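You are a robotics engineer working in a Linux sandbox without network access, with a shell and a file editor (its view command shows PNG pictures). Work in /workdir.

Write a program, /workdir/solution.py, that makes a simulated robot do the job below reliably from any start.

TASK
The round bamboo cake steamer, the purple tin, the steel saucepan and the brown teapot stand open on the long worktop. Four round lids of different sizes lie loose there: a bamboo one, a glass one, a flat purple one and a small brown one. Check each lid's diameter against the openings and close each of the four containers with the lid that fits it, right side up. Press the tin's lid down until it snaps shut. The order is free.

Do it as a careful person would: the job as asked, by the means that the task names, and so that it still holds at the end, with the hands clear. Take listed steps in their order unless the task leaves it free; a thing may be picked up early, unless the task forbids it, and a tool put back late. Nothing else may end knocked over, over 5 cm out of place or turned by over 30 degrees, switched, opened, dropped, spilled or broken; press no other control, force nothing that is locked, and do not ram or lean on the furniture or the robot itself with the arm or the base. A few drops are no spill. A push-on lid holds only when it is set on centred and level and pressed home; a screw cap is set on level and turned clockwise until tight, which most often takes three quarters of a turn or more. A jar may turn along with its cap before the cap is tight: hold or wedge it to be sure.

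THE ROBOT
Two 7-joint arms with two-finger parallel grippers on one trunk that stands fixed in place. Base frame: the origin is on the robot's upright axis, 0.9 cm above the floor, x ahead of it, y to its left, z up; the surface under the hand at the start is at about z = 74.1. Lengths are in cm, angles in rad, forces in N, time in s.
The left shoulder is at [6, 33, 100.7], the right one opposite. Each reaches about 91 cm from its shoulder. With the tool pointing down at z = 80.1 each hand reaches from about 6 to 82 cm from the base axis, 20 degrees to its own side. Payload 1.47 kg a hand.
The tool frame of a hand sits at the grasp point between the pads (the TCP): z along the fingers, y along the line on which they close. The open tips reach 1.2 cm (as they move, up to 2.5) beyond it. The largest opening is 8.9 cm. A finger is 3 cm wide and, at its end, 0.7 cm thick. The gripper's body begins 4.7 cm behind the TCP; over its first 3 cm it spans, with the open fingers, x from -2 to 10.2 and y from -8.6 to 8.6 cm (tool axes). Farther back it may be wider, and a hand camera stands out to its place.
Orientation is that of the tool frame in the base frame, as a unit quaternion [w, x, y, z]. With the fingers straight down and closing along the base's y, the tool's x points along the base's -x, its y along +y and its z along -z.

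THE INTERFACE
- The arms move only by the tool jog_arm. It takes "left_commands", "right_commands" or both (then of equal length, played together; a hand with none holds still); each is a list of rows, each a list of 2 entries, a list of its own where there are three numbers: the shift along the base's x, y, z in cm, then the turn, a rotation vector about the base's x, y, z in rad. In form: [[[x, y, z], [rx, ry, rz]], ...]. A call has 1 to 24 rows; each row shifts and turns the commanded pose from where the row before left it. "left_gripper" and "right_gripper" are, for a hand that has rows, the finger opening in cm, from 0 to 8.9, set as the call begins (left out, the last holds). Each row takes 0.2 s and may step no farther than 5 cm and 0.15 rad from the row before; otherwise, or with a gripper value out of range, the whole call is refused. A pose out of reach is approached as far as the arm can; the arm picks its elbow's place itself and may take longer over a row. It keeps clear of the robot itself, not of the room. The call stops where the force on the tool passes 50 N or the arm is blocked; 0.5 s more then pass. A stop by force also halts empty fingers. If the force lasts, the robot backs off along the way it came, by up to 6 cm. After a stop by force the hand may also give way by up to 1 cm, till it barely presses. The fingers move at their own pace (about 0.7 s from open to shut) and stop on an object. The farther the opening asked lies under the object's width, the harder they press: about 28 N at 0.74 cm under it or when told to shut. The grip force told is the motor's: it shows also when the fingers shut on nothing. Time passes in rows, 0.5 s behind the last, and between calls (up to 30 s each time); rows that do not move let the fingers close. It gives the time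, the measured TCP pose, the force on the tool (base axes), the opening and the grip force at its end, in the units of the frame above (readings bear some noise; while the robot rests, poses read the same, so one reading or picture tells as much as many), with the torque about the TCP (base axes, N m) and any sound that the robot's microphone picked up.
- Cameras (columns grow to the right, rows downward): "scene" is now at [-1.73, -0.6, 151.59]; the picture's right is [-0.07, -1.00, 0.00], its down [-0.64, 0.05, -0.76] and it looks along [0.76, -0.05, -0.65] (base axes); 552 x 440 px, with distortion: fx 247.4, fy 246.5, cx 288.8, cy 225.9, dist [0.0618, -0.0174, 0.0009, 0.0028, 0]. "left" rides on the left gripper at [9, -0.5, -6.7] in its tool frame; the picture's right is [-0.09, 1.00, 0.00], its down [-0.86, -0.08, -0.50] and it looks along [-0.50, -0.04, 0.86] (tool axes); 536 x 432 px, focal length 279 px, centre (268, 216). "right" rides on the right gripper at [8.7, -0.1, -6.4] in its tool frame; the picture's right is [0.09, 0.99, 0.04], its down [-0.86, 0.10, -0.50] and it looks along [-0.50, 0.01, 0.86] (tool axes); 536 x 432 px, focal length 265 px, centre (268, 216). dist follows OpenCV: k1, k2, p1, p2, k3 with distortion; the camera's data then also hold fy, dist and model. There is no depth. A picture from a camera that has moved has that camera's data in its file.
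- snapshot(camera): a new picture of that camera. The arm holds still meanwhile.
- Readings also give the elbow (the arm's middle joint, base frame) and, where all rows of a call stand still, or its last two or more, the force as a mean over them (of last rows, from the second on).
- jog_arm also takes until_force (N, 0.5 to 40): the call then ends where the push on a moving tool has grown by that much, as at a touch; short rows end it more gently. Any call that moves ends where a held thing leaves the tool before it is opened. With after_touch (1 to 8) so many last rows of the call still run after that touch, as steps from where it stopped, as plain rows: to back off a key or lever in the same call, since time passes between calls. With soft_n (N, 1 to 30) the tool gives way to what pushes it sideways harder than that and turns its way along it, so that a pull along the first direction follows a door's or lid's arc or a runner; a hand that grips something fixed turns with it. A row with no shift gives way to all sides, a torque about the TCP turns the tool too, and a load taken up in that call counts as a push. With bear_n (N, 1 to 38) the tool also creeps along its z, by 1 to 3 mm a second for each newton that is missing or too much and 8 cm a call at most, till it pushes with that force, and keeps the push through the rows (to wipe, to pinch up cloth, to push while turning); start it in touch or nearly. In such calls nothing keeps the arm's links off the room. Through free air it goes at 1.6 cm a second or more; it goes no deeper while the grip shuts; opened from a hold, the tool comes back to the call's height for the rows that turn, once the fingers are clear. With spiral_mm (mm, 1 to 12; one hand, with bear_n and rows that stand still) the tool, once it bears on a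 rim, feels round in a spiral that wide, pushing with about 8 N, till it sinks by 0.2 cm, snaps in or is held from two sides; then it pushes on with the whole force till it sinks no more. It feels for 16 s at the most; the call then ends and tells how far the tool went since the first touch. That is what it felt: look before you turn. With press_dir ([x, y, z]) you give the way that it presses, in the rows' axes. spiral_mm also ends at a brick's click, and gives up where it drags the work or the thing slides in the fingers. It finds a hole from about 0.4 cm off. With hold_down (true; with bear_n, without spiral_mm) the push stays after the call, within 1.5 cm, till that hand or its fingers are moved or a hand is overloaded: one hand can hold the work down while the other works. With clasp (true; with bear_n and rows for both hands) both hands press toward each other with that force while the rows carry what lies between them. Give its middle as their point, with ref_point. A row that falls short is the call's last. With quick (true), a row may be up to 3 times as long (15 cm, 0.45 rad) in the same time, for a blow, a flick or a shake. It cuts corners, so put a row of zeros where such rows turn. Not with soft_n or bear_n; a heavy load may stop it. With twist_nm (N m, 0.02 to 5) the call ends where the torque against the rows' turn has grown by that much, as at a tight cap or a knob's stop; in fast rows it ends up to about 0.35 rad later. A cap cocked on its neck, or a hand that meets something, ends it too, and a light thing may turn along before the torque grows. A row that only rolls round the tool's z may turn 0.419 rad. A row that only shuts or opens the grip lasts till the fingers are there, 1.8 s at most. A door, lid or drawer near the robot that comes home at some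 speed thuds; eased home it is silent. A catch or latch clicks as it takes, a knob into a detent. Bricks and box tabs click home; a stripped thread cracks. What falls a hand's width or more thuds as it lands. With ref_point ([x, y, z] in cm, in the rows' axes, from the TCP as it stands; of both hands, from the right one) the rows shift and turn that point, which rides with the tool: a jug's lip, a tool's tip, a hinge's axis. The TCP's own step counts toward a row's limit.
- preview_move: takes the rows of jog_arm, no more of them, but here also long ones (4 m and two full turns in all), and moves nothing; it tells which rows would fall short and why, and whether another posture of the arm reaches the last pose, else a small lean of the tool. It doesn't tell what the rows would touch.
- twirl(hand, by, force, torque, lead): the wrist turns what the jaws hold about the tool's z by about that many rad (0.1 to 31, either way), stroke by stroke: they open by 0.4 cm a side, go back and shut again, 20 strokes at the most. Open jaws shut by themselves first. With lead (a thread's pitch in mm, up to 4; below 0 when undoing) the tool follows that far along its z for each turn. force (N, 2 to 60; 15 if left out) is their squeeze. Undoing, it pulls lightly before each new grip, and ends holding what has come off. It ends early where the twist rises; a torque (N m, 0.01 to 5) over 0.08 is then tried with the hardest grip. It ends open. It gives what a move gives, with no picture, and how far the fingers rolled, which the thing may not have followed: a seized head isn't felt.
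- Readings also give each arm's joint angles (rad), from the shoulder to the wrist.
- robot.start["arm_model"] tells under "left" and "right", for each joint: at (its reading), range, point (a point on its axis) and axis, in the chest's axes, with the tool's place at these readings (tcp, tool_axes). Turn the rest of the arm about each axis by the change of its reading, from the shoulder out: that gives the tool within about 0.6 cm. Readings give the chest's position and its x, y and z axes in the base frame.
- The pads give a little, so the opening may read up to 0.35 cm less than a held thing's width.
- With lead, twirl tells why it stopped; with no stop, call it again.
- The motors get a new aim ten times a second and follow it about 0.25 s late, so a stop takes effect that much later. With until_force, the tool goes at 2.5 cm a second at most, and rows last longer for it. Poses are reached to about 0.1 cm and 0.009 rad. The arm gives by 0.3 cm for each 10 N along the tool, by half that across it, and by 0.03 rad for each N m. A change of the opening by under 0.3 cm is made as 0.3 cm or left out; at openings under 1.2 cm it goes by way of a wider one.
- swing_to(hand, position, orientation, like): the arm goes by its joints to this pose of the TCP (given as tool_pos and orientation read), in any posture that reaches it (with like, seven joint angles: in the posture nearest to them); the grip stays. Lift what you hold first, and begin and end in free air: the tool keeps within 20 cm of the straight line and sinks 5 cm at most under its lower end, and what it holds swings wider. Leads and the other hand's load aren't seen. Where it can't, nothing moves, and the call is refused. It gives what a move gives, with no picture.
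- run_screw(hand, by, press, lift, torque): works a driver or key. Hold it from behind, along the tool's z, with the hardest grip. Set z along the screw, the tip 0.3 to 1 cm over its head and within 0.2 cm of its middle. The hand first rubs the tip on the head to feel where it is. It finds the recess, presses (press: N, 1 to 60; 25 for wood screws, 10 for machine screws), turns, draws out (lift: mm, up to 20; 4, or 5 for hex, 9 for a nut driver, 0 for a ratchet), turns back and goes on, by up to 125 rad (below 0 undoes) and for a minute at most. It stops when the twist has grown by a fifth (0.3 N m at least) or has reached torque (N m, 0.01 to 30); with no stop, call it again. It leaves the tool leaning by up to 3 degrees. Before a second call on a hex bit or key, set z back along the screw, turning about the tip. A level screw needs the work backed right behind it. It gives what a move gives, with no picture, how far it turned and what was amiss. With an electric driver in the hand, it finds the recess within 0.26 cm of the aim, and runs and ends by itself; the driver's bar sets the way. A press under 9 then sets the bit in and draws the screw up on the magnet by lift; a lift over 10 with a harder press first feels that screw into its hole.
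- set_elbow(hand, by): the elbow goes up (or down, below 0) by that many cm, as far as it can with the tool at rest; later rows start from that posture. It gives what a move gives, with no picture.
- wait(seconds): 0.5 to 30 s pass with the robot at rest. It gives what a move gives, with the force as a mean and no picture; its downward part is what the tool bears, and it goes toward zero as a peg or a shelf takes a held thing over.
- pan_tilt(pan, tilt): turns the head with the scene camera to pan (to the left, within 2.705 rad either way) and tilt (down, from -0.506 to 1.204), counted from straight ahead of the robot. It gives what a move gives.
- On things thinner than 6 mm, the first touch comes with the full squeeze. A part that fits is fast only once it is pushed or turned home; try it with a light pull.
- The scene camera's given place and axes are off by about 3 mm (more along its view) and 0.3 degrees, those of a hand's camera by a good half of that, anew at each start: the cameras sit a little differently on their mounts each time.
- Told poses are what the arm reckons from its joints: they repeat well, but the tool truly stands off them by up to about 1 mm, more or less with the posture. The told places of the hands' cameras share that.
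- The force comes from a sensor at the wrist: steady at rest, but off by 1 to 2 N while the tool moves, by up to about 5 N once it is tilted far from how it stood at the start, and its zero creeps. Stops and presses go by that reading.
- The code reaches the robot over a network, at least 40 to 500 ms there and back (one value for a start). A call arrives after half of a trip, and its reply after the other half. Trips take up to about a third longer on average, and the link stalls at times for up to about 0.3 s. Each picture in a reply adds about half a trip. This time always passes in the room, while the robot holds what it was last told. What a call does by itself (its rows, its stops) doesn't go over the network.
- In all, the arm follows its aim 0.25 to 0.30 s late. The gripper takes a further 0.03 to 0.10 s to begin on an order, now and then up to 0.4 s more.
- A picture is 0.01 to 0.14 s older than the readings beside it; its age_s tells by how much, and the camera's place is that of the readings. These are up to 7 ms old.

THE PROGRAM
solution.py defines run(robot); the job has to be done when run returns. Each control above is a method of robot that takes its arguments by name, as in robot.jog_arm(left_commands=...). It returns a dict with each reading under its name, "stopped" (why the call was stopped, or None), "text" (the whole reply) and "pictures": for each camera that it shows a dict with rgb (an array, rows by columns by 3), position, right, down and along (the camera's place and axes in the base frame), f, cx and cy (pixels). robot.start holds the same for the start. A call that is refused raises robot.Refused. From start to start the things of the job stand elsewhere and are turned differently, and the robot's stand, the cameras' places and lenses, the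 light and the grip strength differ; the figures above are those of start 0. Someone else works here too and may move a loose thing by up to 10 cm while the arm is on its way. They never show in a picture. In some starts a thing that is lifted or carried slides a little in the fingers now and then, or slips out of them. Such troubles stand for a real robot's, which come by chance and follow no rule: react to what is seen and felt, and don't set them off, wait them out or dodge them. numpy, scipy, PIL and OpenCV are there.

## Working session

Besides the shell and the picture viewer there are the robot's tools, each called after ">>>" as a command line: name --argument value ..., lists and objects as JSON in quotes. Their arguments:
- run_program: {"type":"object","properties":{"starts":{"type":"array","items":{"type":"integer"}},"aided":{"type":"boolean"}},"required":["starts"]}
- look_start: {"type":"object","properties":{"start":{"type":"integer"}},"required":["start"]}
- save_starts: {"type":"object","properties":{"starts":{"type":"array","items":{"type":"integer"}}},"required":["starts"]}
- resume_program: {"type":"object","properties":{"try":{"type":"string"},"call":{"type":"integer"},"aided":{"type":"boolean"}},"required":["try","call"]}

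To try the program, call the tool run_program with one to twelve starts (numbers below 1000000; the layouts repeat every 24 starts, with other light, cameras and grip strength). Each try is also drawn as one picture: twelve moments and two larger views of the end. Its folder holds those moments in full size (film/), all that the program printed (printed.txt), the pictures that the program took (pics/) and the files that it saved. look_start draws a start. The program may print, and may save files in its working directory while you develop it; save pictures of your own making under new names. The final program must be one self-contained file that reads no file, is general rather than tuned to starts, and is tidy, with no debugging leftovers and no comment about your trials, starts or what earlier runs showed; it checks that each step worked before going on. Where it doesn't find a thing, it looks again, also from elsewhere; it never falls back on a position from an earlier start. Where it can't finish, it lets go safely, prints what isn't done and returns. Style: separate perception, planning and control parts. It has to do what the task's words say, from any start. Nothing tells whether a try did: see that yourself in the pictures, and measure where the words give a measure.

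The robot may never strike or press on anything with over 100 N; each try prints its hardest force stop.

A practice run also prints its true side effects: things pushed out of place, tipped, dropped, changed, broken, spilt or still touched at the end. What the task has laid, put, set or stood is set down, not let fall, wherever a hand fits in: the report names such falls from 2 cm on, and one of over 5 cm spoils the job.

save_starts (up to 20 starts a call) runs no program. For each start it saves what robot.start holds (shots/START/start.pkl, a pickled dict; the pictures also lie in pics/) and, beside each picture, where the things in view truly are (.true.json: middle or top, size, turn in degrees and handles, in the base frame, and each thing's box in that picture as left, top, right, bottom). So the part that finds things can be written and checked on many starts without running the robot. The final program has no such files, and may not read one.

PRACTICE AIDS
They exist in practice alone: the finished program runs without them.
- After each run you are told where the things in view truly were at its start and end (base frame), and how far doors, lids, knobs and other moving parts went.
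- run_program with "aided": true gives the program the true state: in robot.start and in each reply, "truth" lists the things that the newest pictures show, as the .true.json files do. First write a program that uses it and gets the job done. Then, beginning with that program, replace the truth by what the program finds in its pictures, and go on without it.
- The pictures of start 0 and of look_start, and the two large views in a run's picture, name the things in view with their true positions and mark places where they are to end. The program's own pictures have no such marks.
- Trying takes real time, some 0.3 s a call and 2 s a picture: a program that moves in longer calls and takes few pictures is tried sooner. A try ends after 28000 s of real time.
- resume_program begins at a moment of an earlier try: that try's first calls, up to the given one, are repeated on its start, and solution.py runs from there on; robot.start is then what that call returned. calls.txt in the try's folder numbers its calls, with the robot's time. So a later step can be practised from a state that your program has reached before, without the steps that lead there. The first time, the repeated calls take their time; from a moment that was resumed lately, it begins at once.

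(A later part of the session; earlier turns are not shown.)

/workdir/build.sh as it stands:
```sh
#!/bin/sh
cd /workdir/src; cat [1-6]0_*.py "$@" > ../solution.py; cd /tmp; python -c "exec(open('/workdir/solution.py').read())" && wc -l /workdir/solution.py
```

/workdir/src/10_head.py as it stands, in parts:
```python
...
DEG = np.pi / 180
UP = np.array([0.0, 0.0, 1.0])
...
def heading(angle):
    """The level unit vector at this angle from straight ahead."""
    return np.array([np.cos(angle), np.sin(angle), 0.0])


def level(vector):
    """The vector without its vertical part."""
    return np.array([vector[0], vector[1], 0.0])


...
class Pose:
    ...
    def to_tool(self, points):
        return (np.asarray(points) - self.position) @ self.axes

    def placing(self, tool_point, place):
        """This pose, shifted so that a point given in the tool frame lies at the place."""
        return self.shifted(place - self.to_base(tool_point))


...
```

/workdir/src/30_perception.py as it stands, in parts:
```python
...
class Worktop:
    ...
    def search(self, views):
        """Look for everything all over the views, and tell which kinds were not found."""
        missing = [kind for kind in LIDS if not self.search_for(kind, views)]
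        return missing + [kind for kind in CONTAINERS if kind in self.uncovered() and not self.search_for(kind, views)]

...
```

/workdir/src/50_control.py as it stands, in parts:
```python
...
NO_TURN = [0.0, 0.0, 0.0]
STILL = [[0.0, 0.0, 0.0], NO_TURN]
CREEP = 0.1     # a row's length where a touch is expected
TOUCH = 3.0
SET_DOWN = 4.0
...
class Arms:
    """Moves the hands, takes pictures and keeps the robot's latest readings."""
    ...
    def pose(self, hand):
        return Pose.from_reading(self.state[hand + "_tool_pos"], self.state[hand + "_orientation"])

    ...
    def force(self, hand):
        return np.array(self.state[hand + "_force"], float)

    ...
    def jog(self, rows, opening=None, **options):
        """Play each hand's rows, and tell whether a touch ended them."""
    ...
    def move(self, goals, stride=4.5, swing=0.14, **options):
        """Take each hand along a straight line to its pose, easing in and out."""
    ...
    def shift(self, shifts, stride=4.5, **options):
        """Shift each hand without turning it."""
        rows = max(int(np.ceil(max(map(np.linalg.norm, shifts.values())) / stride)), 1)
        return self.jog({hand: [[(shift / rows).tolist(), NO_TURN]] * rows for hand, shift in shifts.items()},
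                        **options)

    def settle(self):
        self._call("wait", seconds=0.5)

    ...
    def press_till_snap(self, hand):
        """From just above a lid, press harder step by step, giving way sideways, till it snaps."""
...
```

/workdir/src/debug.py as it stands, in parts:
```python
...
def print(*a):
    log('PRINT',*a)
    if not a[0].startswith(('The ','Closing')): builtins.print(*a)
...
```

View /workdir/runs/025_start131/film.png

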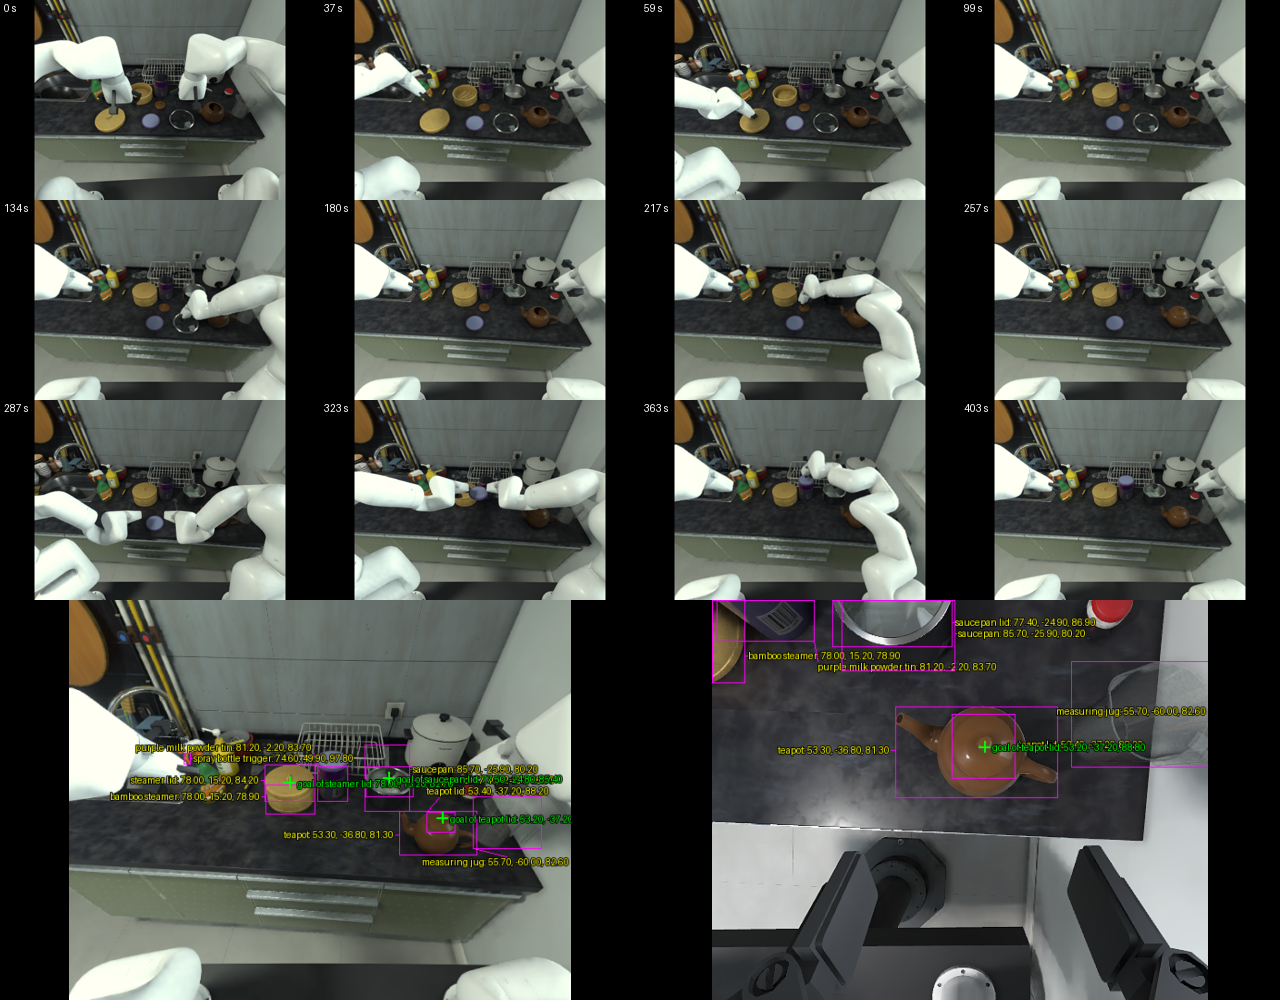

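```bash
cd /workdir && cat > src/probe.py <<'E'


np.set_printoptions(precision=2,suppress=True,linewidth=200)
def _show(r,h='right'):
    print('%.1f'%r['time_s'],np.array(r[h+'_tool_pos']),'F',np.array(r[h+'_force']),'M',np.array(r[h+'_moment']),'w',r[h+'_grip_width'],'q',np.array(r[h+'_joint angles']).round(2),r.get('heard'),r['stopped'])
def run(robot):
    class R:
        Refused=robot.Refused
        start=dict(robot.start,arm_model=None)
        def __getattr__(s,n):
            def f(**k):
                r=getattr(robot,n)(**k); _show(r); return r
            return f
    _show(robot.start)
    a=Arms(R())
    try: a.press_till_snap('right')
    except StepFailed as e: print('fail',e); print(a.state['text'])
E
./build.sh probe.py
```

```text
1510 /workdir/solution.py
```

>>> resume_program --try "025_start131" --call 225 --aided true

```text
start 131: the program ran to its end; ended at 383 s after 11 calls; force stops 0; side effects: powder tin/cap is still touched; picture: runs/026_start131/film.png
truly, at the start (base frame, cm): steamer lid middle [53.7, 34.4, 77.9], turned 130.0 degrees; bamboo steamer middle [78.0, 15.2, 78.9], turned -104.0 degrees; purple milk powder tin middle [81.2, -2.2, 83.7], turned 174.0 degrees; teapot lid middle [66.7, -0.7, 77.3], turned -179.0 degrees; teapot middle [53.3, -36.8, 81.3], turned -111.0 degrees; saucepan lid middle [52.3, -15.9, 78.2], turned -94.0 degrees; saucepan middle [85.7, -25.9, 80.2], turned -7.0 degrees; tin lid middle [51.8, 6.2, 75.9], turned -94.0 degrees
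truly, at the end (base frame, cm): steamer lid middle [78.0, 15.2, 84.2], turned 166.0 degrees; bamboo steamer middle [78.0, 15.2, 78.9], turned -104.0 degrees; purple milk powder tin middle [81.2, -2.2, 83.7], turned 174.0 degrees; teapot lid middle [53.4, -37.2, 88.2], turned 134.0 degrees; teapot middle [53.3, -36.8, 81.3], turned -111.0 degrees; saucepan lid middle [77.4, -24.9, 86.9], turned -108.0 degrees; saucepan middle [85.7, -25.9, 80.2], turned -7.0 degrees; tin lid middle [81.2, -2.2, 91.9], turned -95.0 degrees; dish rack middle [105.2, -6.5, 81.2], turned -94.0 degrees; spray bottle trigger middle [74.6, 49.9, 97.8], turned to -0.0 degrees (shut 0.0, open 20.0); top drawer middle [62.2, 4.4, 62.3], slid to 0.0 (shut 0.0, open 38.0); blunt wok scraper middle [88.6, 34.4, 76.3], turned -8.0 degrees; grey rag middle [112.0, 22.3, 76.8], its own corners [[111.8, 31.5, 75.4], [107.1, 24.6, 75.4], [107.3, 12.8, 77.3], [121.6, 23.5, 75.9]], 41% lying open
truly, parts that move: top drawer slides from 0 (shut) to 380 (open) mm: 0 at the start, 0 to 0 on the way, 0 at the end; right sink cupboard door turns from 0 (shut) to 88 (open) degrees: 0 at the start, 0 to 0 on the way, 0 at the end; rice cooker heat dial turns from 210 (shut) to 0 (open) degrees: 210 at the start, 210 to 210 on the way, 210 at the end; dial turns from 0 (shut) to 355 (open) degrees: 0 at the start, 0 to 0 on the way, 0 at the end; middle drawer slides from 0 (shut) to 380 (open) mm: 0 at the start, 0 to 0 on the way, 0 at the end; food cupboard door turns from 0 (shut) to 88 (open) degrees: 0 at the start, 0 to 0 on the way, 0 at the end; spray bottle trigger turns from 0 (shut) to 20 (open) degrees: -0 at the start, -0 to -0 on the way, -0 at the end
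5 (right hand): the force on the tool changed by as much as was asked; the commanded pose now lies on the row's line, as far along as the tool got
370.2 [80.91 -2.24 95.42] F [-0.7 -0.5  4. ] M [-0.03  0.05  0.01] w 0.0 q [ 0.39  0.84 -0.01  1.12  0.    0.53 -0.  ] None None
371.8 [80.93 -2.25 95.41] F [-2.6 -1.2  7.4] M [-0.04  0.06 -0.01] w 0.0 q [ 0.39  0.84 -0.01  1.12  0.    0.52 -0.  ] None None
373.3 [80.88 -2.23 95.39] F [-2.  -1.1  9.9] M [-0.05  0.04 -0.02] w 0.0 q [ 0.39  0.84 -0.01  1.13  0.    0.51 -0.  ] None None
374.8 [80.88 -2.23 95.38] F [-3.6 -1.8 13. ] M [-0.05  0.06 -0.02] w 0.0 q [ 0.39  0.84 -0.01  1.14  0.    0.5   0.  ] None None
376.3 [80.86 -2.24 95.37] F [-2.  -0.7 16.2] M [-0.03  0.   -0.02] w 0.0 q [ 0.39  0.83 -0.    1.15  0.    0.48 -0.  ] None None
377.8 [80.86 -2.24 95.36] F [-3.1 -1.1 18.5] M [-0.04  0.   -0.03] w 0.0 q [ 0.39  0.83 -0.    1.16  0.    0.48 -0.  ] None None
379.3 [80.84 -2.24 95.35] F [-2.7 -1.4 21.2] M [-0.01  0.    0.  ] w 0.0 q [ 0.39  0.83 -0.01  1.17  0.    0.46 -0.  ] None None
380.9 [80.84 -2.24 95.34] F [-3.6 -2.  24.6] M [-0.02  0.06  0.  ] w 0.0 q [ 0.39  0.83 -0.01  1.18  0.    0.46 -0.  ] None None
382.9 [80.85 -2.27 95.3 ] F [-1.1 -0.3  2.2] M [0.   0.02 0.  ] w 0.0 q [ 0.39  0.82 -0.    1.19  0.    0.44 -0.  ] snap stopped in row 3 (right hand): the arm was blocked; the commanded pose is now the measured one
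fail stopped in row 3 (right hand): the arm was blocked; the commanded pose is now the measured one
time_s: 382.9
left_tool_pos: [43.96, 34.97, 111.91]
left_orientation: [0.0, 0.966, 0.001, 0.259]
left_force: [0.4, -0.4, -0.5]
left_mean force: [0.32, -0.29, -0.66]
left_moment: [0.07, -0.02, 0.05]
left_grip_width: 0.0
left_grip_force: 18.8
left_joint angles: [-0.187, -0.742, 0.084, 2.429, 0.141, 0.934, -0.162]
left_elbow: [-9.61, 29.59, 125.81]
right_tool_pos: [80.85, -2.27, 95.3]
right_orientation: [-0.065, 0.923, 0.182, 0.333]
right_force: [-1.1, -0.3, 2.2]
right_mean force: [-3.94, -1.68, 27.31]
right_moment: [0.0, 0.02, 0.0]
right_grip_width: 0.0
right_grip_force: 21.7
right_joint angles: [0.393, 0.819, -0.005, 1.189, 0.003, 0.442, -0.002]
right_elbow: [29.09, -23.5, 116.9]
right joints allow a turn about the tool's z of: [3.491, -3.491]
chest position: [-0.0, -0.0, 100.71]
chest axes: [[1.0, 0.0, 0.0], [0.0, 1.0, 0.0], [0.0, 0.0, 1.0]]
head pan, tilt: [0.0, 0.78]
heard: snap
stops so far: 1
stopped in row 3 (right hand): the arm was blocked; the commanded pose is now the measured one
```

```bash
cd /workdir && python - <<'E'
import glob,re
for f in sorted(glob.glob('runs/0*/log.txt')):
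    L=[l for l in open(f) if 'press_shut' in l and (' . jog' in l or '!!' in l)]
    if not L: continue
    Fs=[];pos=None;tilt=None;out=''
    for l in L:
        if '!!' in l:
            out+=' '+l.split('!!')[1][:60].strip(); break
        m=re.search(r'F \[\s*(\S+)\s+(\S+)\s+(\S+)\s*\]',l)
        p=re.search(r'\[(.*?)\] ytr \[(.*?)\]',l)
        if m and p: Fs.append(float(m.group(3))); pos=p.group(1).split()[:2]; tilt=p.group(2).split()[1]
    print(f[5:-8],pos,tilt,len(Fs),Fs[-3:],out[:40])
E
```

```text
013_start0 ['82.05', '6.15'] 35.4 7 [10.4, 13.9, 16.3]  jog_arm snap None [] press_shut<close
014_start1 ['74.88', '-9.3'] 17.8 9 [19.0, 22.6, 26.6]  jog_arm snap None [] press_shut<close
014_start10 ['78.34', '-4.09'] 29.8 10 [20.1, 24.1, 27.5]  jog_arm snap None [] press_shut<close
014_start11 ['80.63', '-2.35'] 38.8 8 [14.2, 16.9, 20.2]  jog_arm snap None [] press_shut<close
014_start2 ['79.46', '10.21'] 25.8 6 [8.7, 12.6, 15.6]  jog_arm snap None [] press_shut<close
014_start26 ['79.5', '10.23'] 26.1 7 [11.9, 14.5, 18.1]  jog_arm snap None [] press_shut<close
014_start3 ['75.84', '8.23'] 20.5 8 [15.7, 19.7, 23.3]  jog_arm snap None [] press_shut<close
014_start4 ['77.19', '-4.98'] 26.2 7 [10.8, 14.3, 17.2]  jog_arm snap None [] press_shut<close
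014_start5 ['78.97', '-2.61'] 33.4 10 [20.5, 23.7, 26.6]  jog_arm snap None [] press_shut<close
014_start6 ['74.67', '-1.45'] 26.9 9 [17.8, 22.0, 25.3]  jog_arm snap None [] press_shut<close
014_start7 ['73.7', '-1.1'] 23.6 8 [15.5, 18.2, 21.7]  jog_arm snap None [] press_shut<close
016_start0 ['82.17', '6.31'] 35.3 7 [10.0, 13.4, 15.6]  jog_arm snap None [] press_shut<close
016_start3 ['75.91', '8.33'] 20.4 8 [15.3, 18.4, 21.9]  jog_arm snap None [] press_shut<close
017_start1 ['74.94', '-9.2'] 17.1 8 [16.1, 20.4, 24.6]  jog_arm snap None [] press_shut<close
017_start26 ['79.34', '10.17'] 29.3 7 [10.3, 14.0, 17.3]  jog_arm snap None [] press_shut<close
017_start4 ['77.2', '-5.22'] 26.3 7 [11.6, 15.6, 18.9]  jog_arm snap None [] press_shut<close
017_start5 ['75.09', '-6.36'] 20.4 8 [17.3, 20.3, 23.8]  jog_arm snap None [] press_shut<close
017_start6 ['74.69', '-1.41'] 24.1 9 [17.4, 21.4, 24.8]  jog_arm snap None [] press_shut<close
019_start10 ['78.41', '-4.12'] 30.2 10 [19.3, 22.3, 24.8]  jog_arm snap None [] press_shut<close
019_start5 ['75.02', '-6.31'] 20. 8 [15.6, 19.7, 24.1]  jog_arm snap None [] press_shut<close
019_start7 ['73.73', '-1.18'] 23.4 8 [14.6, 17.2, 20.5]  jog_arm snap None [] press_shut<close
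021_start11 ['80.76', '-2.3'] 39.1 10 [16.6, 19.9, 21.7]  jog_arm snap None [] press_shut<close
021_start12 ['73.95', '3.74'] 20.6 9 [15.5, 18.2, 21.9]  jog_arm snap None [] press_shut<close
021_start13 ['78.04', '-1.17'] 32.5 8 [10.9, 14.4, 16.7]  jog_arm snap None [] press_shut<close
021_start14 ['76.6', '-7.4'] 23.2 7 [11.8, 15.3, 18.2]  jog_arm snap None [] press_shut<close
021_start15 ['75.22', '-2.47'] 23.4 8 [15.8, 19.3, 21.7]  jog_arm snap None [] press_shut<close
021_start2 ['79.35', '10.35'] 26. 7 [8.2, 11.7, 15.0]  jog_arm snap None [] press_shut<close
021_start8 ['80.67', '6.28'] 32.4 9 [14.5, 17.8, 21.0]  jog_arm snap None [] press_shut<close
021_start9 ['78.41', '3.28'] 32.8 9 [16.9, 19.4, 22.5]  jog_arm snap None [] press_shut<close
022_start11 ['80.75', '-2.25'] 38.4 9 [13.8, 16.6, 19.9]  jog_arm snap None [] press_shut<close
022_start13 ['78.01', '-1.23'] 32.6 8 [11.2, 14.7, 16.8]  jog_arm snap None [] press_shut<close
022_start16 ['73.54', '-1.38'] 24.1 11 [25.8, 28.8, 31.1]  jog_arm snap None [] press_shut<close
022_start17 ['75.78', '11.25'] 19.9 7 [9.0, 13.0, 17.2]  jog_arm snap None [] press_shut<close
022_start18 ['75.08', '4.88'] 23.2 9 [16.5, 20.1, 23.9]  jog_arm snap None [] press_shut<close
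022_start19 ['79.61', '-2.01'] 35.5 8 [10.4, 13.9, 16.0]  jog_arm snap None [] press_shut<close
023_start20 ['79.13', '-5.46'] 30.6 11 [20.1, 23.6, 27.2]  jog_arm snap None [] press_shut<close
023_start21 ['76.27', '-13.5'] 19.9 7 [12.5, 16.3, 20.5]  jog_arm snap None [] press_shut<close
023_start22 ['78.94', '1.42'] 36.1 10 [16.6, 20.0, 22.9]  jog_arm snap None [] press_shut<close
023_start23 ['72.5', '5.45'] 17. 7 [8.2, 12.2, 14.7]  jog_arm snap None [] press_shut<close
023_start24 ['82.11', '6.17'] 35.8 9 [13.5, 16.4, 19.7]  jog_arm snap None [] press_shut<close
023_start25 ['74.93', '-9.26'] 17.3 8 [16.3, 20.1, 24.0]  jog_arm snap None [] press_shut<close
023_start27 ['75.89', '8.87'] 19.9 6 [9.5, 12.7, 17.2]  jog_arm snap None [] press_shut<close
023_start28 ['76.89', '-5.03'] 26.9 10 [18.0, 21.4, 24.7]  jog_arm snap None [] press_shut<close
023_start29 ['75.21', '-6.44'] 20.8 10 [17.4, 21.4, 24.2]  jog_arm snap None [] press_shut<close
023_start30 ['74.8', '-0.84'] 26.2 8 [12.0, 15.8, 19.2]  jog_arm snap None [] press_shut<close
024_start21 ['76.32', '-13.52'] 19.7 7 [12.1, 16.5, 19.4]  jog_arm snap None [] press_shut<close
024_start31 ['73.5', '-1.04'] 24. 10 [21.3, 25.0, 28.3]  jog_arm snap None [] press_shut<close
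024_start32 ['80.51', '6.23'] 32.8 9 [14.5, 17.8, 21.5]  jog_arm snap None [] press_shut<close
024_start33 ['78.57', '2.93'] 32.9 9 [14.6, 16.2, 19.6]  jog_arm snap None [] press_shut<close
024_start34 ['78.43', '-4.18'] 30.2 11 [21.0, 24.5, 27.4]  jog_arm snap None [] press_shut<close
024_start35 ['80.98', '-2.22'] 38.6 8 [10.5, 13.2, 16.1]  jog_arm snap None [] press_shut<close
```

```bash
cd /workdir && cat > src/probe.py <<'E'


np.set_printoptions(precision=2,suppress=True,linewidth=200)
def _show(r,h='right'):
    t={t['name']:t for t in r.get('truth',[])}.get('purple milk powder tin',{})
    print('%.1f'%r['time_s'],np.array(r[h+'_tool_pos']),'F',np.array(r[h+'_force']),'mean',r.get(h+'_mean force'),r.get('heard'),(r['stopped'] or '')[:70],t.get('centre'),t.get('tilt'))
def run(robot):
    class R:
        Refused=robot.Refused
        start=dict(robot.start,arm_model=None)
        def __getattr__(s,n):
            def f(**k):
                r=getattr(robot,n)(**k); _show(r); return r
            return f
    a=Arms(R()); hand='right'
    try:
        idle=a.force(hand)
        a.shift({hand: -3.0 * UP}, CREEP, until_force=TOUCH)
        pressed=np.zeros(3)
        for _ in range(6):
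            step=0.02*level(a.force(hand)-idle)-0.4*UP
            a.jog({hand: [[step.tolist(), NO_TURN], STILL, STILL]}); pressed+=step
        print(pressed)
        a.jog({hand:[STILL]*6},bear_n=37.0,press_dir=pressed.tolist())
        print(a.state['text'].split('head pan')[1])
        a.settle()
        a.jog({hand:[STILL]*3})
        a.shift({hand:2*UP},0.5)
        a.shift({hand:2*UP},0.5)
        R().snapshot(camera='right')
    except StepFailed as e: print('fail',e)
E
./build.sh probe.py
```

```text
1524 /workdir/solution.py
```

>>> resume_program --try "025_start131" --call 225 --aided true

```text
start 131: the program ran to its end; ended at 381 s after 9 calls; force stops 0; side effects: powder tin/cap is still touched; picture: runs/027_start131/film.png
truly, at the start (base frame, cm): steamer lid middle [53.7, 34.4, 77.9], turned 130.0 degrees; bamboo steamer middle [78.0, 15.2, 78.9], turned -104.0 degrees; purple milk powder tin middle [81.2, -2.2, 83.7], turned 174.0 degrees; teapot lid middle [66.7, -0.7, 77.3], turned -179.0 degrees; teapot middle [53.3, -36.8, 81.3], turned -111.0 degrees; saucepan lid middle [52.3, -15.9, 78.2], turned -94.0 degrees; saucepan middle [85.7, -25.9, 80.2], turned -7.0 degrees; tin lid middle [51.8, 6.2, 75.9], turned -94.0 degrees
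truly, at the end (base frame, cm): steamer lid middle [78.0, 15.2, 84.2], turned 166.0 degrees; bamboo steamer middle [78.0, 15.2, 78.9], turned -104.0 degrees; purple milk powder tin middle [81.2, -2.2, 83.7], turned 174.0 degrees; teapot middle [53.3, -36.8, 81.3], turned -111.0 degrees; saucepan lid middle [77.4, -24.9, 86.9], turned -108.0 degrees; saucepan middle [85.7, -25.9, 80.2], turned -7.0 degrees; tin lid middle [81.2, -2.2, 91.9], turned -95.0 degrees; dish rack middle [105.2, -6.5, 81.2], turned -94.0 degrees; spray bottle trigger middle [74.6, 49.9, 97.8], turned to -0.0 degrees (shut 0.0, open 20.0); top drawer middle [62.2, 4.4, 62.3], slid to 0.0 (shut 0.0, open 38.0); blunt wok scraper middle [88.6, 34.4, 76.3], turned -8.0 degrees; grey rag middle [112.0, 22.3, 76.8], its own corners [[111.8, 31.5, 75.4], [107.1, 24.6, 75.4], [107.3, 12.8, 77.3], [121.6, 23.5, 75.9]], 41% lying open
truly, parts that move: spray bottle trigger turns from 0 (shut) to 20 (open) degrees: -0 at the start, -0 to -0 on the way, -0 at the end; top drawer slides from 0 (shut) to 380 (open) mm: 0 at the start, 0 to 0 on the way, 0 at the end
367.0 [80.88 -2.24 95.45] F [ 0.1 -0.3 -0.1] mean None None  [81.1, -2.2, 83.7] 0
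368.7 [80.89 -2.24 95.44] F [ 0.1 -0.4  0.8] mean None None stopped in row 4 (right hand): the force on the tool changed by as muc [81.1, -2.2, 83.7] 0
370.2 [80.91 -2.24 95.43] F [-0.3 -0.7  3.4] mean [-0.64, -0.62, 3.51] None  [81.1, -2.2, 83.7] 0
371.7 [80.93 -2.24 95.41] F [-2.4 -1.5  7. ] mean [-2.39, -1.38, 6.88] None  [81.1, -2.2, 83.7] 0
373.2 [80.89 -2.22 95.39] F [-2.2 -1.4  9.5] mean [-2.19, -1.43, 9.43] None  [81.1, -2.2, 83.7] 0
374.8 [80.88 -2.23 95.38] F [-3.  -0.9 12.5] mean [-3.02, -1.01, 12.41] None  [81.2, -2.2, 83.7] 0
376.2 [80.86 -2.24 95.37] F [-1.3 -0.5 15.9] mean [-1.55, -0.63, 15.63] None  [81.2, -2.2, 83.7] 0
377.8 [80.86 -2.24 95.36] F [-2.7 -1.1 18.2] mean [-2.83, -1.18, 18.15] None  [81.2, -2.2, 83.7] 0
[-0.19 -0.1  -2.4 ]
380.4 [80.85 -2.29 95.3 ] F [-0.9 -0.1  2.4] mean [-8.43, -3.9, 30.19] snap stopped in row 6 (right hand): the arm was blocked; the commanded pose [81.2, -2.2, 83.7] 0
fail stopped in row 6 (right hand): the arm was blocked; the commanded pose is now the measured one
```

```bash
cd /workdir && python - <<'E'
s=open('src/probe.py').read()
a=s.index("        print(pressed)"); b=s.index("    except StepFailed")
s=s[:a]+'''        print(pressed)
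        d=pressed/-pressed[2]
        def attempt(rows,**k):
            try: a.jog({hand:rows},**k)
            except StepFailed as e: pass
        attempt([[(0.5*d).tolist(),NO_TURN]]*5+[STILL]*3)
        attempt([[(0.5*d).tolist(),NO_TURN]]*9+[STILL]*12)
        attempt([[(0.5*d).tolist(),NO_TURN]]*9+[STILL]*3+[[(-0.5*d).tolist(),NO_TURN]]*9)
        attempt([STILL]*20,bear_n=37.0,press_dir=pressed.tolist())
        a.shift({hand:2*UP},0.5)
        R().snapshot(camera='right')
'''+s[b:]
open('src/probe.py','w').write(s)
E
./build.sh probe.py
```

```text
1527 /workdir/solution.py
```

>>> resume_program --try "025_start131" --call 225 --aided true

```text
start 131: the program crashed; ended at 399 s after 14 calls; force stops 0; side effects: none; picture: runs/028_start131/film.png
truly, at the start (base frame, cm): steamer lid middle [53.7, 34.4, 77.9], turned 130.0 degrees; bamboo steamer middle [78.0, 15.2, 78.9], turned -104.0 degrees; purple milk powder tin middle [81.2, -2.2, 83.7], turned 174.0 degrees; teapot lid middle [66.7, -0.7, 77.3], turned -179.0 degrees; teapot middle [53.3, -36.8, 81.3], turned -111.0 degrees; saucepan lid middle [52.3, -15.9, 78.2], turned -94.0 degrees; saucepan middle [85.7, -25.9, 80.2], turned -7.0 degrees; tin lid middle [51.8, 6.2, 75.9], turned -94.0 degrees
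truly, at the end (base frame, cm): steamer lid middle [78.0, 15.2, 84.2], turned 166.0 degrees; bamboo steamer middle [78.0, 15.2, 78.9], turned -104.0 degrees; purple milk powder tin middle [81.3, -2.1, 83.7], turned 174.0 degrees; teapot middle [53.3, -36.8, 81.3], turned -111.0 degrees; saucepan lid middle [77.4, -24.9, 86.9], turned -108.0 degrees; saucepan middle [85.7, -25.9, 80.2], turned -7.0 degrees; tin lid middle [81.3, -2.1, 91.8], turned -95.0 degrees; dish rack middle [105.2, -6.5, 81.2], turned -94.0 degrees; spray bottle trigger middle [74.6, 49.9, 97.8], turned to -0.0 degrees (shut 0.0, open 20.0); top drawer middle [62.2, 4.4, 62.3], slid to 0.0 (shut 0.0, open 38.0); blunt wok scraper middle [88.6, 34.4, 76.3], turned -8.0 degrees; grey rag middle [112.0, 22.3, 76.8], its own corners [[111.8, 31.5, 75.4], [107.1, 24.6, 75.4], [107.3, 12.8, 77.3], [121.6, 23.5, 75.9]], 41% lying open
truly, parts that move: spray bottle trigger turns from 0 (shut) to 20 (open) degrees: -0 at the start, -0 to -0 on the way, -0 at the end; top drawer slides from 0 (shut) to 380 (open) mm: 0 at the start, 0 to 0 on the way, 0 at the end
367.0 [80.88 -2.24 95.45] F [ 0.1 -0.3 -0.1] mean None None  [81.1, -2.2, 83.7] 0
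368.7 [80.89 -2.24 95.44] F [ 0.1 -0.4  0.8] mean None None stopped in row 4 (right hand): the force on the tool changed by as muc [81.1, -2.2, 83.7] 0
370.2 [80.91 -2.24 95.43] F [-0.3 -0.7  3.4] mean [-0.64, -0.62, 3.51] None  [81.1, -2.2, 83.7] 0
371.7 [80.93 -2.24 95.41] F [-2.4 -1.5  7. ] mean [-2.39, -1.38, 6.88] None  [81.1, -2.2, 83.7] 0
373.2 [80.89 -2.22 95.39] F [-2.2 -1.4  9.5] mean [-2.19, -1.43, 9.43] None  [81.1, -2.2, 83.7] 0
374.8 [80.88 -2.23 95.38] F [-3.  -0.9 12.5] mean [-3.02, -1.01, 12.41] None  [81.2, -2.2, 83.7] 0
376.2 [80.86 -2.24 95.37] F [-1.3 -0.5 15.9] mean [-1.55, -0.63, 15.63] None  [81.2, -2.2, 83.7] 0
377.8 [80.86 -2.24 95.36] F [-2.7 -1.1 18.2] mean [-2.83, -1.18, 18.15] None  [81.2, -2.2, 83.7] 0
[-0.19 -0.1  -2.4 ]
380.8 [80.84 -2.3  95.29] F [-0.6  0.1  2.4] mean [-11.7, -4.3, 38.05] snap stopped in row 8 (right hand): the arm was blocked; the commanded pose [81.2, -2.2, 83.7] 0
386.4 [80.84 -2.3  95.29] F [-0.8 -0.3  2.4] mean [-12.08, -5.14, 37.9] None stopped in row 21 (right hand): the arm was blocked; the commanded pos [81.3, -2.1, 83.8] 1
391.5 [80.84 -2.29 95.28] F [-1.1 -0.3  3.1] mean None None  [81.3, -2.1, 83.8] 0
396.9 [80.77 -2.34 95.24] F [-1.1  0.   3.1] mean [-9.5, -3.95, 30.88] None stopped in row 20 (right hand): the arm was blocked; the commanded pos [81.4, -2.1, 83.8] 0
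398.6 [80.88 -2.38 97.04] F [-0.3  0.2 -0.3] mean None None  [81.3, -2.1, 83.7] 0
Traceback (most recent call last):
  File "solution.py", line 1526, in run
    R().snapshot(camera='right')
    ~~~~~~~~~~~~^^^^^^^^^^^^^^^^
  File "solution.py", line 1506, in f
    r=getattr(robot,n)(**k); _show(r); return r
                             ~~~~~^^^
  File "solution.py", line 1499, in _show
    print('%.1f'%r['time_s'],np.array(r[h+'_tool_pos']),'F',np.array(r[h+'_force']),'mean',r.get(h+'_mean force'),r.get('heard'),(r['stopped'] or '')[:70],t.get('centre'),t.get('tilt'))
                 ~^^^^^^^^^^
KeyError: 'time_s'
```

```bash
cd /workdir && cat > src/probe.py <<'E'


np.set_printoptions(precision=2,suppress=True,linewidth=200)
def _show(r,h='right'):
    T={t['name']:t for t in r.get('truth',[])}
    if 'time_s' in r: print('%.1f'%r['time_s'],np.array(r[h+'_tool_pos']),'F',np.array(r[h+'_force']),'w',r[h+'_grip_width'],r.get('heard'),(r['stopped'] or '')[:90])
    else: print('      ',[(T[n]['centre'],T[n]['tilt'],T[n]['yaw']) for n in ('teapot lid','teapot') if n in T])
def run(robot):
    class R:
        Refused=robot.Refused
        start=dict(robot.start,arm_model=None)
        def __getattr__(s,n):
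            def f(**k):
                r=getattr(robot,n)(**k); _show(r); return r
            return f
    a=Arms(R()); hand='right'
    print(robot.start['right_joint angles'],robot.start['right_elbow'],a.pose(hand))
    R().snapshot(camera='right')
    try:
        a.shift({hand:-0.4*UP},0.1)
        for i in range(12):
            a.jog({hand:[[[0,0,-0.1],NO_TURN]]})
            if i%2: R().snapshot(camera='right')
    except StepFailed as e: print('fail',e); R().snapshot(camera='right')
E
./build.sh probe.py; python - <<'E'
from PIL import Image
d='/workdir/runs/025_start122/pics/'
im=Image.new('RGB',(1072,432))
for i,n in enumerate(['164_right','169_right']): im.paste(Image.open(d+n+'.png'),(536*i,0))
im.save('/workdir/v122.png')
E
```

```text
1517 /workdir/solution.py
```

>>> resume_program --try "025_start122" --call 151 --aided true

```text
start 122: the program ran to its end; ended at 213 s after 17 calls; force stops 1, the hardest at 53 N; side effects: teapot lid is still touched; picture: runs/029_start122/film.png
truly, at the start (base frame, cm): steamer lid middle [51.5, 33.4, 78.1], turned -177.0 degrees; bamboo steamer middle [75.5, 28.2, 79.1], turned -68.0 degrees; purple milk powder tin middle [79.1, 10.3, 83.9], turned -92.0 degrees; teapot lid middle [66.0, 11.3, 77.5], turned -87.0 degrees; teapot middle [57.5, -23.0, 81.4], turned -79.0 degrees; saucepan lid middle [55.0, -6.4, 78.4], turned -86.0 degrees; saucepan middle [89.6, -14.4, 80.4], turned 5.0 degrees; tin lid middle [51.6, 15.5, 76.1], turned -86.0 degrees; measuring jug middle [68.4, -45.2, 82.8], turned -32.0 degrees
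truly, at the end (base frame, cm): steamer lid middle [75.6, 28.1, 84.4], turned 176.0 degrees; bamboo steamer middle [75.5, 28.2, 79.1], turned -68.0 degrees; purple milk powder tin middle [79.1, 10.3, 83.9], turned -92.0 degrees; teapot lid middle [57.6, -23.3, 88.4], turned -128.0 degrees; teapot middle [57.6, -22.9, 81.5], turned -81.0 degrees; saucepan lid middle [81.2, -15.1, 87.0], turned -12.0 degrees; saucepan middle [89.6, -14.4, 80.4], turned 5.0 degrees; measuring jug middle [68.4, -45.2, 82.8], turned -32.0 degrees; tin lid middle [51.6, 15.5, 76.1], turned -86.0 degrees; rice cooker heat dial middle [96.2, -34.8, 80.7], turned to 210.0 degrees (shut 210.0, open 0.0); dial middle [91.9, -44.1, 80.3], turned to 0.0 degrees (shut 0.0, open 355.0); kitchen timer middle [91.9, -44.1, 77.2], turned -144.0 degrees
truly, parts that move: top drawer slides from 0 (shut) to 380 (open) mm: 0 at the start, 0 to 0 on the way, 0 at the end; middle drawer slides from 0 (shut) to 380 (open) mm: -0 at the start, -0 to -0 on the way, -0 at the end; right sink cupboard door turns from 0 (shut) to 88 (open) degrees: 0 at the start, 0 to 0 on the way, 0 at the end; rice cooker heat dial turns from 210 (shut) to 0 (open) degrees: 210 at the start, 210 to 210 on the way, 210 at the end; dial turns from 0 (shut) to 355 (open) degrees: 0 at the start, 0 to 0 on the way, 0 at the end; food cupboard door turns from 0 (shut) to 88 (open) degrees: 0 at the start, 0 to 0 on the way, 0 at the end
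[-0.051, 0.002, 0.237, 2.327, -0.005, 0.379, 0.012] [11.21, -32.02, 129.99] Pose(position=array([ 57.89, -23.22,  92.95]), yaw=np.float64(0.17868752579518452), tilt=np.float64(0.43507834927808786), roll=np.float64(0.0015086081274664487))
       [([57.7, -23.3, 89.7], 0, -129.0), ([57.5, -23.0, 81.4], 0, -79.0)]
203.6 [ 57.91 -23.23  92.57] F [ 0.4  0.2 -1.3] w 1.97 None 
204.5 [ 57.92 -23.24  92.4 ] F [ 0.3  0.1 -1.3] w 1.97 None 
205.3 [ 57.91 -23.23  92.29] F [ 0.2  0.2 -1.4] w 1.97 None 
       [([57.7, -23.3, 89.1], 0, -129.0), ([57.5, -23.0, 81.4], 0, -79.0)]
206.3 [ 57.91 -23.22  92.16] F [ 0.5  0.2 -1.2] w 1.97 None 
207.2 [ 57.92 -23.22  92.15] F [ 0.2  0.1 -1.3] w 1.97 None 
       [([57.7, -23.3, 88.9], 0, -129.0), ([57.5, -23.0, 81.4], 0, -79.0)]
208.2 [ 57.93 -23.22  91.97] F [ 0.1  0.4 -1.5] w 1.97 None 
209.0 [ 57.94 -23.23  91.97] F [ 0.1  0.2 -1.3] w 1.97 None 
       [([57.7, -23.3, 88.8], 0, -129.0), ([57.5, -23.0, 81.4], 0, -79.0)]
210.0 [ 57.91 -23.22  91.84] F [ 0.2  0.4 -1.6] w 1.97 None 
210.8 [ 57.94 -23.22  91.71] F [ 0.1  0.2 -1.2] w 1.97 None 
       [([57.7, -23.3, 88.5], 0, -129.0), ([57.5, -23.0, 81.4], 0, -79.0)]
211.8 [ 57.95 -23.23  91.64] F [ 0.4  0.  -0.9] w 1.97 None 
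212.6 [ 57.85 -23.2   91.67] F [ 0.2 -0.1 -0.9] w 1.92 None stopped in row 1 (right hand): the force on the tool passed its limit at 53 N (the reading
fail stopped in row 1 (right hand): the force on the tool passed its limit at 53 N (the readings are from after the stop); the commanded pose is now the measured one
       [([57.6, -23.2, 88.4], 0, -128.0), ([57.6, -22.9, 81.5], 0, -81.0)]
```

View /workdir/v122.png

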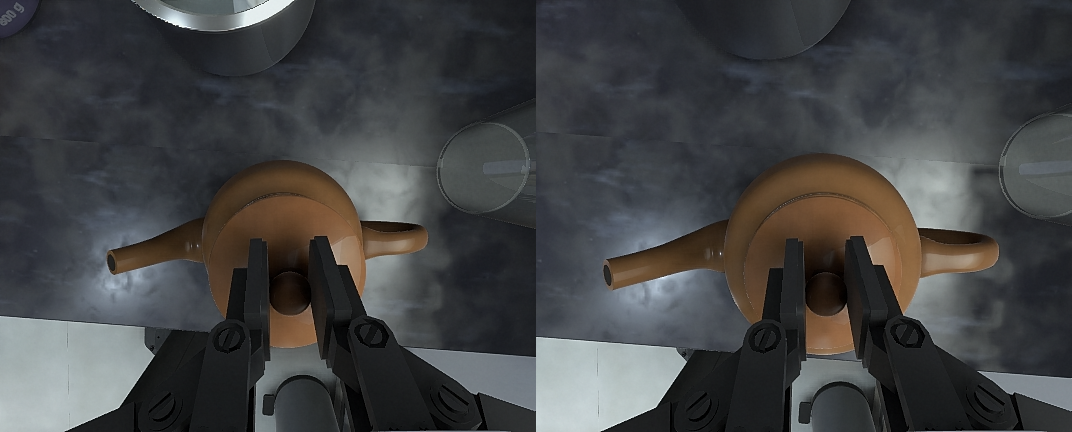

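```bash
cd /workdir && grep -h 'SEAT brown' runs/02[1-4]*/log.txt | sed 's/.*believed//' | cut -c1-70 | head -40; cat > src/probe.py <<'E'


np.set_printoptions(precision=2,suppress=True,linewidth=200)
def run(robot):
    class R:
        Refused=robot.Refused
        start=dict(robot.start,arm_model=None)
        def __getattr__(s,n): return getattr(robot,n)
    a=Arms(R()); hand='right'; rng=np.random.default_rng(0)
    def T(n):
        t={t['name']:t for t in a.state['truth']}[n]; return np.array(t['centre'],float),t['yaw'],t['tilt']
    a.settle()
    p0=a.pose(hand); inh=p0.to_tool(T('teapot lid')[0])
    for name,tilt,N in (('level',0,120),('tilted',1.5,120)):
        spikes=[]
        for i in range(N):
            c,yaw,_=T('teapot'); c=c+0.4*heading(yaw*DEG); c[2]=88.4
            g=replace(p0,yaw=p0.yaw+rng.uniform(-15,15)*DEG,tilt=p0.tilt+tilt*DEG).placing(inh,c+[*rng.uniform(-.07,.07,2),0.5])
            try:
                a.move({hand:g},0.5)
                a.shift({hand:-1.2*UP},CREEP,until_force=SET_DOWN)
            except StepFailed as e:
                spikes.append((i,str(e)[60:80],T('teapot lid')[1]-T('teapot')[1],T('teapot lid')[2]))
            with suppress(StepFailed): a.shift({hand:0.6*UP},0.3)
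        print(name,len(spikes),spikes,T('teapot lid'),T('teapot'))
E
./build.sh probe.py
```

```text
 [ 0.04  0.01 -0.09] true [ 0.14 -0.03 14.78]
 [0.04 0.04 0.03] true [-0.13  0.08 14.65]
 [0.04 0.05 0.99] true [ 0.06 -0.   14.68]
 [0.03 0.06 1.18] true [-0.54 -0.2  14.18]
 [ 0.31 -0.12  1.54] true [-0.61  0.1  13.98]
 [ 0.06 -0.05  1.78] true [-0.71  0.2  13.68]
 [ 0.36 -0.15  1.55] true [-0.71  0.5  13.48]
 [ 0.41 -0.53  1.63] true [-0.81  0.6  13.28]
 [-0.05  0.05 -0.06] true [ 0.09 -0.   14.68]
 [ 0.05 -0.02 -0.16] true [ 0.02 -0.02 14.82]
 [-0.06  0.06 -0.01] true [ 0.2   0.06 14.78]
 [0.04 0.06 0.03] true [ 0.04  0.1  14.65]
 [ 0.04 -0.01  0.03] true [ 0.09  0.09 14.68]
 [0.03 0.1  0.02] true [ 0.04  0.17 14.78]
 [ 0.05  0.04 -0.08] true [ 0.14  0.07 14.78]
 [0.13 0.07 0.08] true [-0.04 -0.   14.65]
 [-0.02  0.03 -0.11] true [ 0.3   0.11 14.68]
 [ 0.03 -0.01 -0.01] true [ 0.    0.09 14.72]
 [ 0.02 -0.06 -0.06] true [ 0.1   0.   14.85]
 [-0.07 -0.04  0.14] true [ 0.02 -0.01 14.55]
 [-0.02 -0.01 -0.13] true [ 0.18 -0.01 14.85]
 [0.02 0.06 0.11] true [ 0.2   0.11 14.58]
 [0.03 0.01 0.03] true [ 0.07  0.1  14.65]
 [ 0.04 -0.06 -0.07] true [ 0.    0.   14.82]
 [ 0.02  0.04 -0.06] true [ 0.04  0.1  14.72]
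 [ 0.05 -0.01 -0.11] true [ 0.14  0.08 14.82]
 [ 0.06  0.03 -0.08] true [ 0.18 -0.02 14.85]
 [ 0.09 -0.04  0.04] true [ 0.11  0.09 14.62]
 [ 0.03  0.02 -0.06] true [ 0.19  0.09 14.72]
 [ 0.04 -0.    0.09] true [ 0.08  0.09 14.62]
 [ 0.04 -0.04  0.05] true [ 0.2   0.01 14.68]
 [ 0.01 -0.08 -0.29] true [ 0.2   0.19 14.85]
 [0.08 0.01 0.45] true [ 0.09  0.09 14.75]
 [ 0.05 -0.01  0.05] true [ 0.04  0.17 14.55]
 [0.08 0.04 0.09] true [ 0.13  0.1  14.65]
 [ 0.01 -0.03 -0.2 ] true [ 0.14  0.07 14.98]
1518 /workdir/solution.py
```

>>> resume_program --try "025_start122" --call 151 --aided true

```text
start 122: the program ran to its end; ended at 1340 s after 721 calls; force stops 0; side effects: teapot lid is still touched; picture: runs/030_start122/film.png
truly, at the start (base frame, cm): steamer lid middle [51.5, 33.4, 78.1], turned -177.0 degrees; bamboo steamer middle [75.5, 28.2, 79.1], turned -68.0 degrees; purple milk powder tin middle [79.1, 10.3, 83.9], turned -92.0 degrees; teapot lid middle [66.0, 11.3, 77.5], turned -87.0 degrees; teapot middle [57.5, -23.0, 81.4], turned -79.0 degrees; saucepan lid middle [55.0, -6.4, 78.4], turned -86.0 degrees; saucepan middle [89.6, -14.4, 80.4], turned 5.0 degrees; tin lid middle [51.6, 15.5, 76.1], turned -86.0 degrees; measuring jug middle [68.4, -45.2, 82.8], turned -32.0 degrees
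truly, at the end (base frame, cm): steamer lid middle [75.6, 28.1, 84.4], turned 176.0 degrees; bamboo steamer middle [75.5, 28.2, 79.1], turned -68.0 degrees; purple milk powder tin middle [79.1, 10.3, 83.9], turned -92.0 degrees; teapot lid middle [57.1, -24.2, 89.0], turned -111.0 degrees; teapot middle [57.2, -23.7, 81.4], turned -79.0 degrees; saucepan lid middle [81.2, -15.1, 87.0], turned -12.0 degrees; saucepan middle [89.6, -14.4, 80.4], turned 5.0 degrees; measuring jug middle [68.4, -45.2, 82.8], turned -32.0 degrees; tin lid middle [51.6, 15.5, 76.1], turned -86.0 degrees; dial middle [91.9, -44.1, 80.3], turned to 0.0 degrees (shut 0.0, open 355.0); rice cooker heat dial middle [96.2, -34.8, 80.7], turned to 210.0 degrees (shut 210.0, open 0.0)
truly, parts that move: dial turns from 0 (shut) to 355 (open) degrees: 0 at the start, 0 to 0 on the way, 0 at the end; rice cooker heat dial turns from 210 (shut) to 0 (open) degrees: 210 at the start, 210 to 210 on the way, 210 at the end
level 0 [] (array([ 57.3, -23.7,  89. ]), -111.0, 0) (array([ 57.4, -23.3,  81.4]), -80.0, 0)
tilted 0 [] (array([ 57.1, -24.2,  89. ]), -111.0, 1) (array([ 57.2, -23.7,  81.4]), -79.0, 0)
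```

```bash
cd /workdir && grep -B12 -A3 'passed its limit' runs/019_start10/log.txt | cut -c1-210 | head -20; cat > src/probe.py <<'E'


np.set_printoptions(precision=2,suppress=True,linewidth=200)
def run(robot):
    class R:
        Refused=robot.Refused
        start=dict(robot.start,arm_model=None)
        def __getattr__(s,n): return getattr(robot,n)
    a=Arms(R()); hand='right'; rng=np.random.default_rng(1)
    def T(n):
        t={t['name']:t for t in a.state['truth']}[n]; return np.array(t['centre'],float),t['yaw'],t['tilt']
    a.settle()
    p0=a.pose(hand); inh=p0.to_tool(T('teapot lid')[0])
    for name,tilt,dy,off,N in (('same yaw',0,1,0.2,60),('level',0,15,0.2,120),('tilted',1.5,15,0.2,120)):
        spikes=[]
        for i in range(N):
            c,yaw,_=T('teapot'); c=c+0.4*heading(yaw*DEG); c[2]=88.4
            o=rng.uniform(-off,off,2); y=rng.uniform(-dy,dy)
            g=replace(p0,yaw=p0.yaw+(y+yaw+79)*DEG,tilt=p0.tilt+tilt*DEG).placing(inh,c+[*o,0.5])
            try:
                a.move({hand:g},0.5)
                a.shift({hand:-1.2*UP},CREEP,until_force=SET_DOWN)
            except StepFailed as e:
                spikes.append((i,str(e)[70:80],o,round(y),T('teapot lid')[2]))
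            with suppress(StepFailed): a.shift({hand:0.6*UP},0.3)
        print(name,len(spikes),spikes,T('teapot lid'),T('teapot'))
E
./build.sh probe.py
```

```text
 172.3   find brown lid r #61 check_hold<pick_up d [ 0.18  0.04 -0.04] err [0.13 0.2  0.26] s 0.995 sup 0.90 cov 0.57 lean 0.9 tt 0 0.0s
 172.3   find brown lid r #61 check_hold<pick_up d [ 0.17  0.05 -0.02] err [0.12 0.21 0.28] s 0.995 sup 0.86 cov 0.55 lean 0.0 tt 0 0.0s
 173.8     . jog_a r [64.9  -3.36 83.96] ytr [56.  14.9 -0.2] F [ 0.8 -0.7 -1.8] w 1.96 q [ 0.2  0.6  0.2  1.6 -0.   0.7 -0.6] e [ 27. -27. 121.]  
 176.7     . jog_a r [ 53.36 -29.19  93.94] ytr [10.9 14.7  0.1] F [ 0.  -0.7 -2.2] w 1.96 q [ 0.  -0.1  0.   2.3  0.1  0.7 -0.2] e [  8. -33. 130.]  
 176.7   find brown lid r #62 check_hold<put_on d [ 0.   -0.04  0.03] err [ 0.17 -0.04  0.25] s 0.995 sup 0.99 cov 0.62 lean 0.6 tt 0 0.0s
 176.7   find brown lid r #62 check_hold<put_on d [ 0.   -0.04  0.02] err [ 0.17 -0.03  0.24] s 0.995 sup 0.99 cov 0.62 lean 0.0 tt 0 0.0s
 179.4     . jog_a r [ 46.53 -44.69  93.99] ytr [-16.2  14.7  -0.4] F [-0.1 -0.7 -1.3] w 1.96 q [-0.2 -0.3 -0.1  2.5 -0.1  0.7  0. ] e [  2. -33. 130.]  
 180.6     . jog_a r [ 46.57 -44.59  93.59] ytr [-16.2  14.7  -0.4] F [-0.2 -0.7 -1.4] w 1.96 q [-0.2 -0.3 -0.1  2.5 -0.1  0.7  0.1] e [  3. -33. 130.]  put_on
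 180.6   find brown lid r #65 check_hold<set_into_seat d [0.02 0.05 0.02] err [ 0.15 -0.11  0.28] s 0.995 sup 0.88 cov 0.56 lean 0.7 tt 0 0.0s
 180.6   find brown lid r #65 check_hold<set_into_seat d [0.03 0.06 0.04] err [ 0.15 -0.1   0.3 ] s 0.995 sup 0.91 cov 0.57 lean 0.0 tt 0 0.0s
 183.0     . jog_a r [ 46.51 -44.68  91.33] ytr [-16.2  14.7  -0.4] F [-0.2 -0.7 -1.6] w 1.96 q [-0.2 -0.2 -0.1  2.6 -0.1  0.6  0. ] e [  4. -33. 130.]  set_into_seat
 184.3     . jog_a r [ 46.53 -44.68  91.07] ytr [-16.2  14.7  -0.4] F [-0.2 -0.7 -1.7] w 1.96 q [-0.2 -0.2 -0.1  2.6 -0.1  0.6  0. ] e [  4. -33. 130.]  set_into_seat
 186.8 !! jog_arm None stopped in row 9 (right hand): the force on the tool passed its limit at 57 N (the readings are from after the stop); the commanded pose is now the measured one [] set_into_seat
 186.8     . jog_a r [ 46.47 -44.69  90.06] ytr [-16.2  14.7  -0.4] F [-2.1 -1.   1.1] w 1.96 q [-0.2 -0.2 -0.1  2.6 -0.1  0.5  0. ] e [  5. -33. 130.] TOUCH set_into_seat
 186.8 PRINT Closing the teapot, attempt 1: stopped in row 9 (right hand): the force on the tool passed its limit at 57 N (the readings are from after the stop); the commanded pose is now the measured one.
 189.2     . jog_a r [ 46.52 -44.68  93.88] ytr [-16.2  14.7  -0.4] F [-0.2 -0.7 -1.6] w 1.96 q [-0.2 -0.3 -0.1  2.5 -0.1  0.7  0. ] e [  2. -33. 130.]  
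 191.7     . jog_a r [ 54.27 -27.4   93.96] ytr [14.2 14.7 -0.3] F [ 0.4 -0.9 -1.7] w 1.96 q [ 0.1 -0.1  0.   2.3  0.1  0.7 -0.2] e [  9. -33. 130.]  
 194.6     . jog_a r [64.81 -3.53 83.94] ytr [56.7 14.7 -0.4] F [ 1.  -0.5 -1.6] w 1.96 q [ 0.2  0.6  0.2  1.6 -0.   0.7 -0.6] e [ 27. -27. 121.]  
1519 /workdir/solution.py
```

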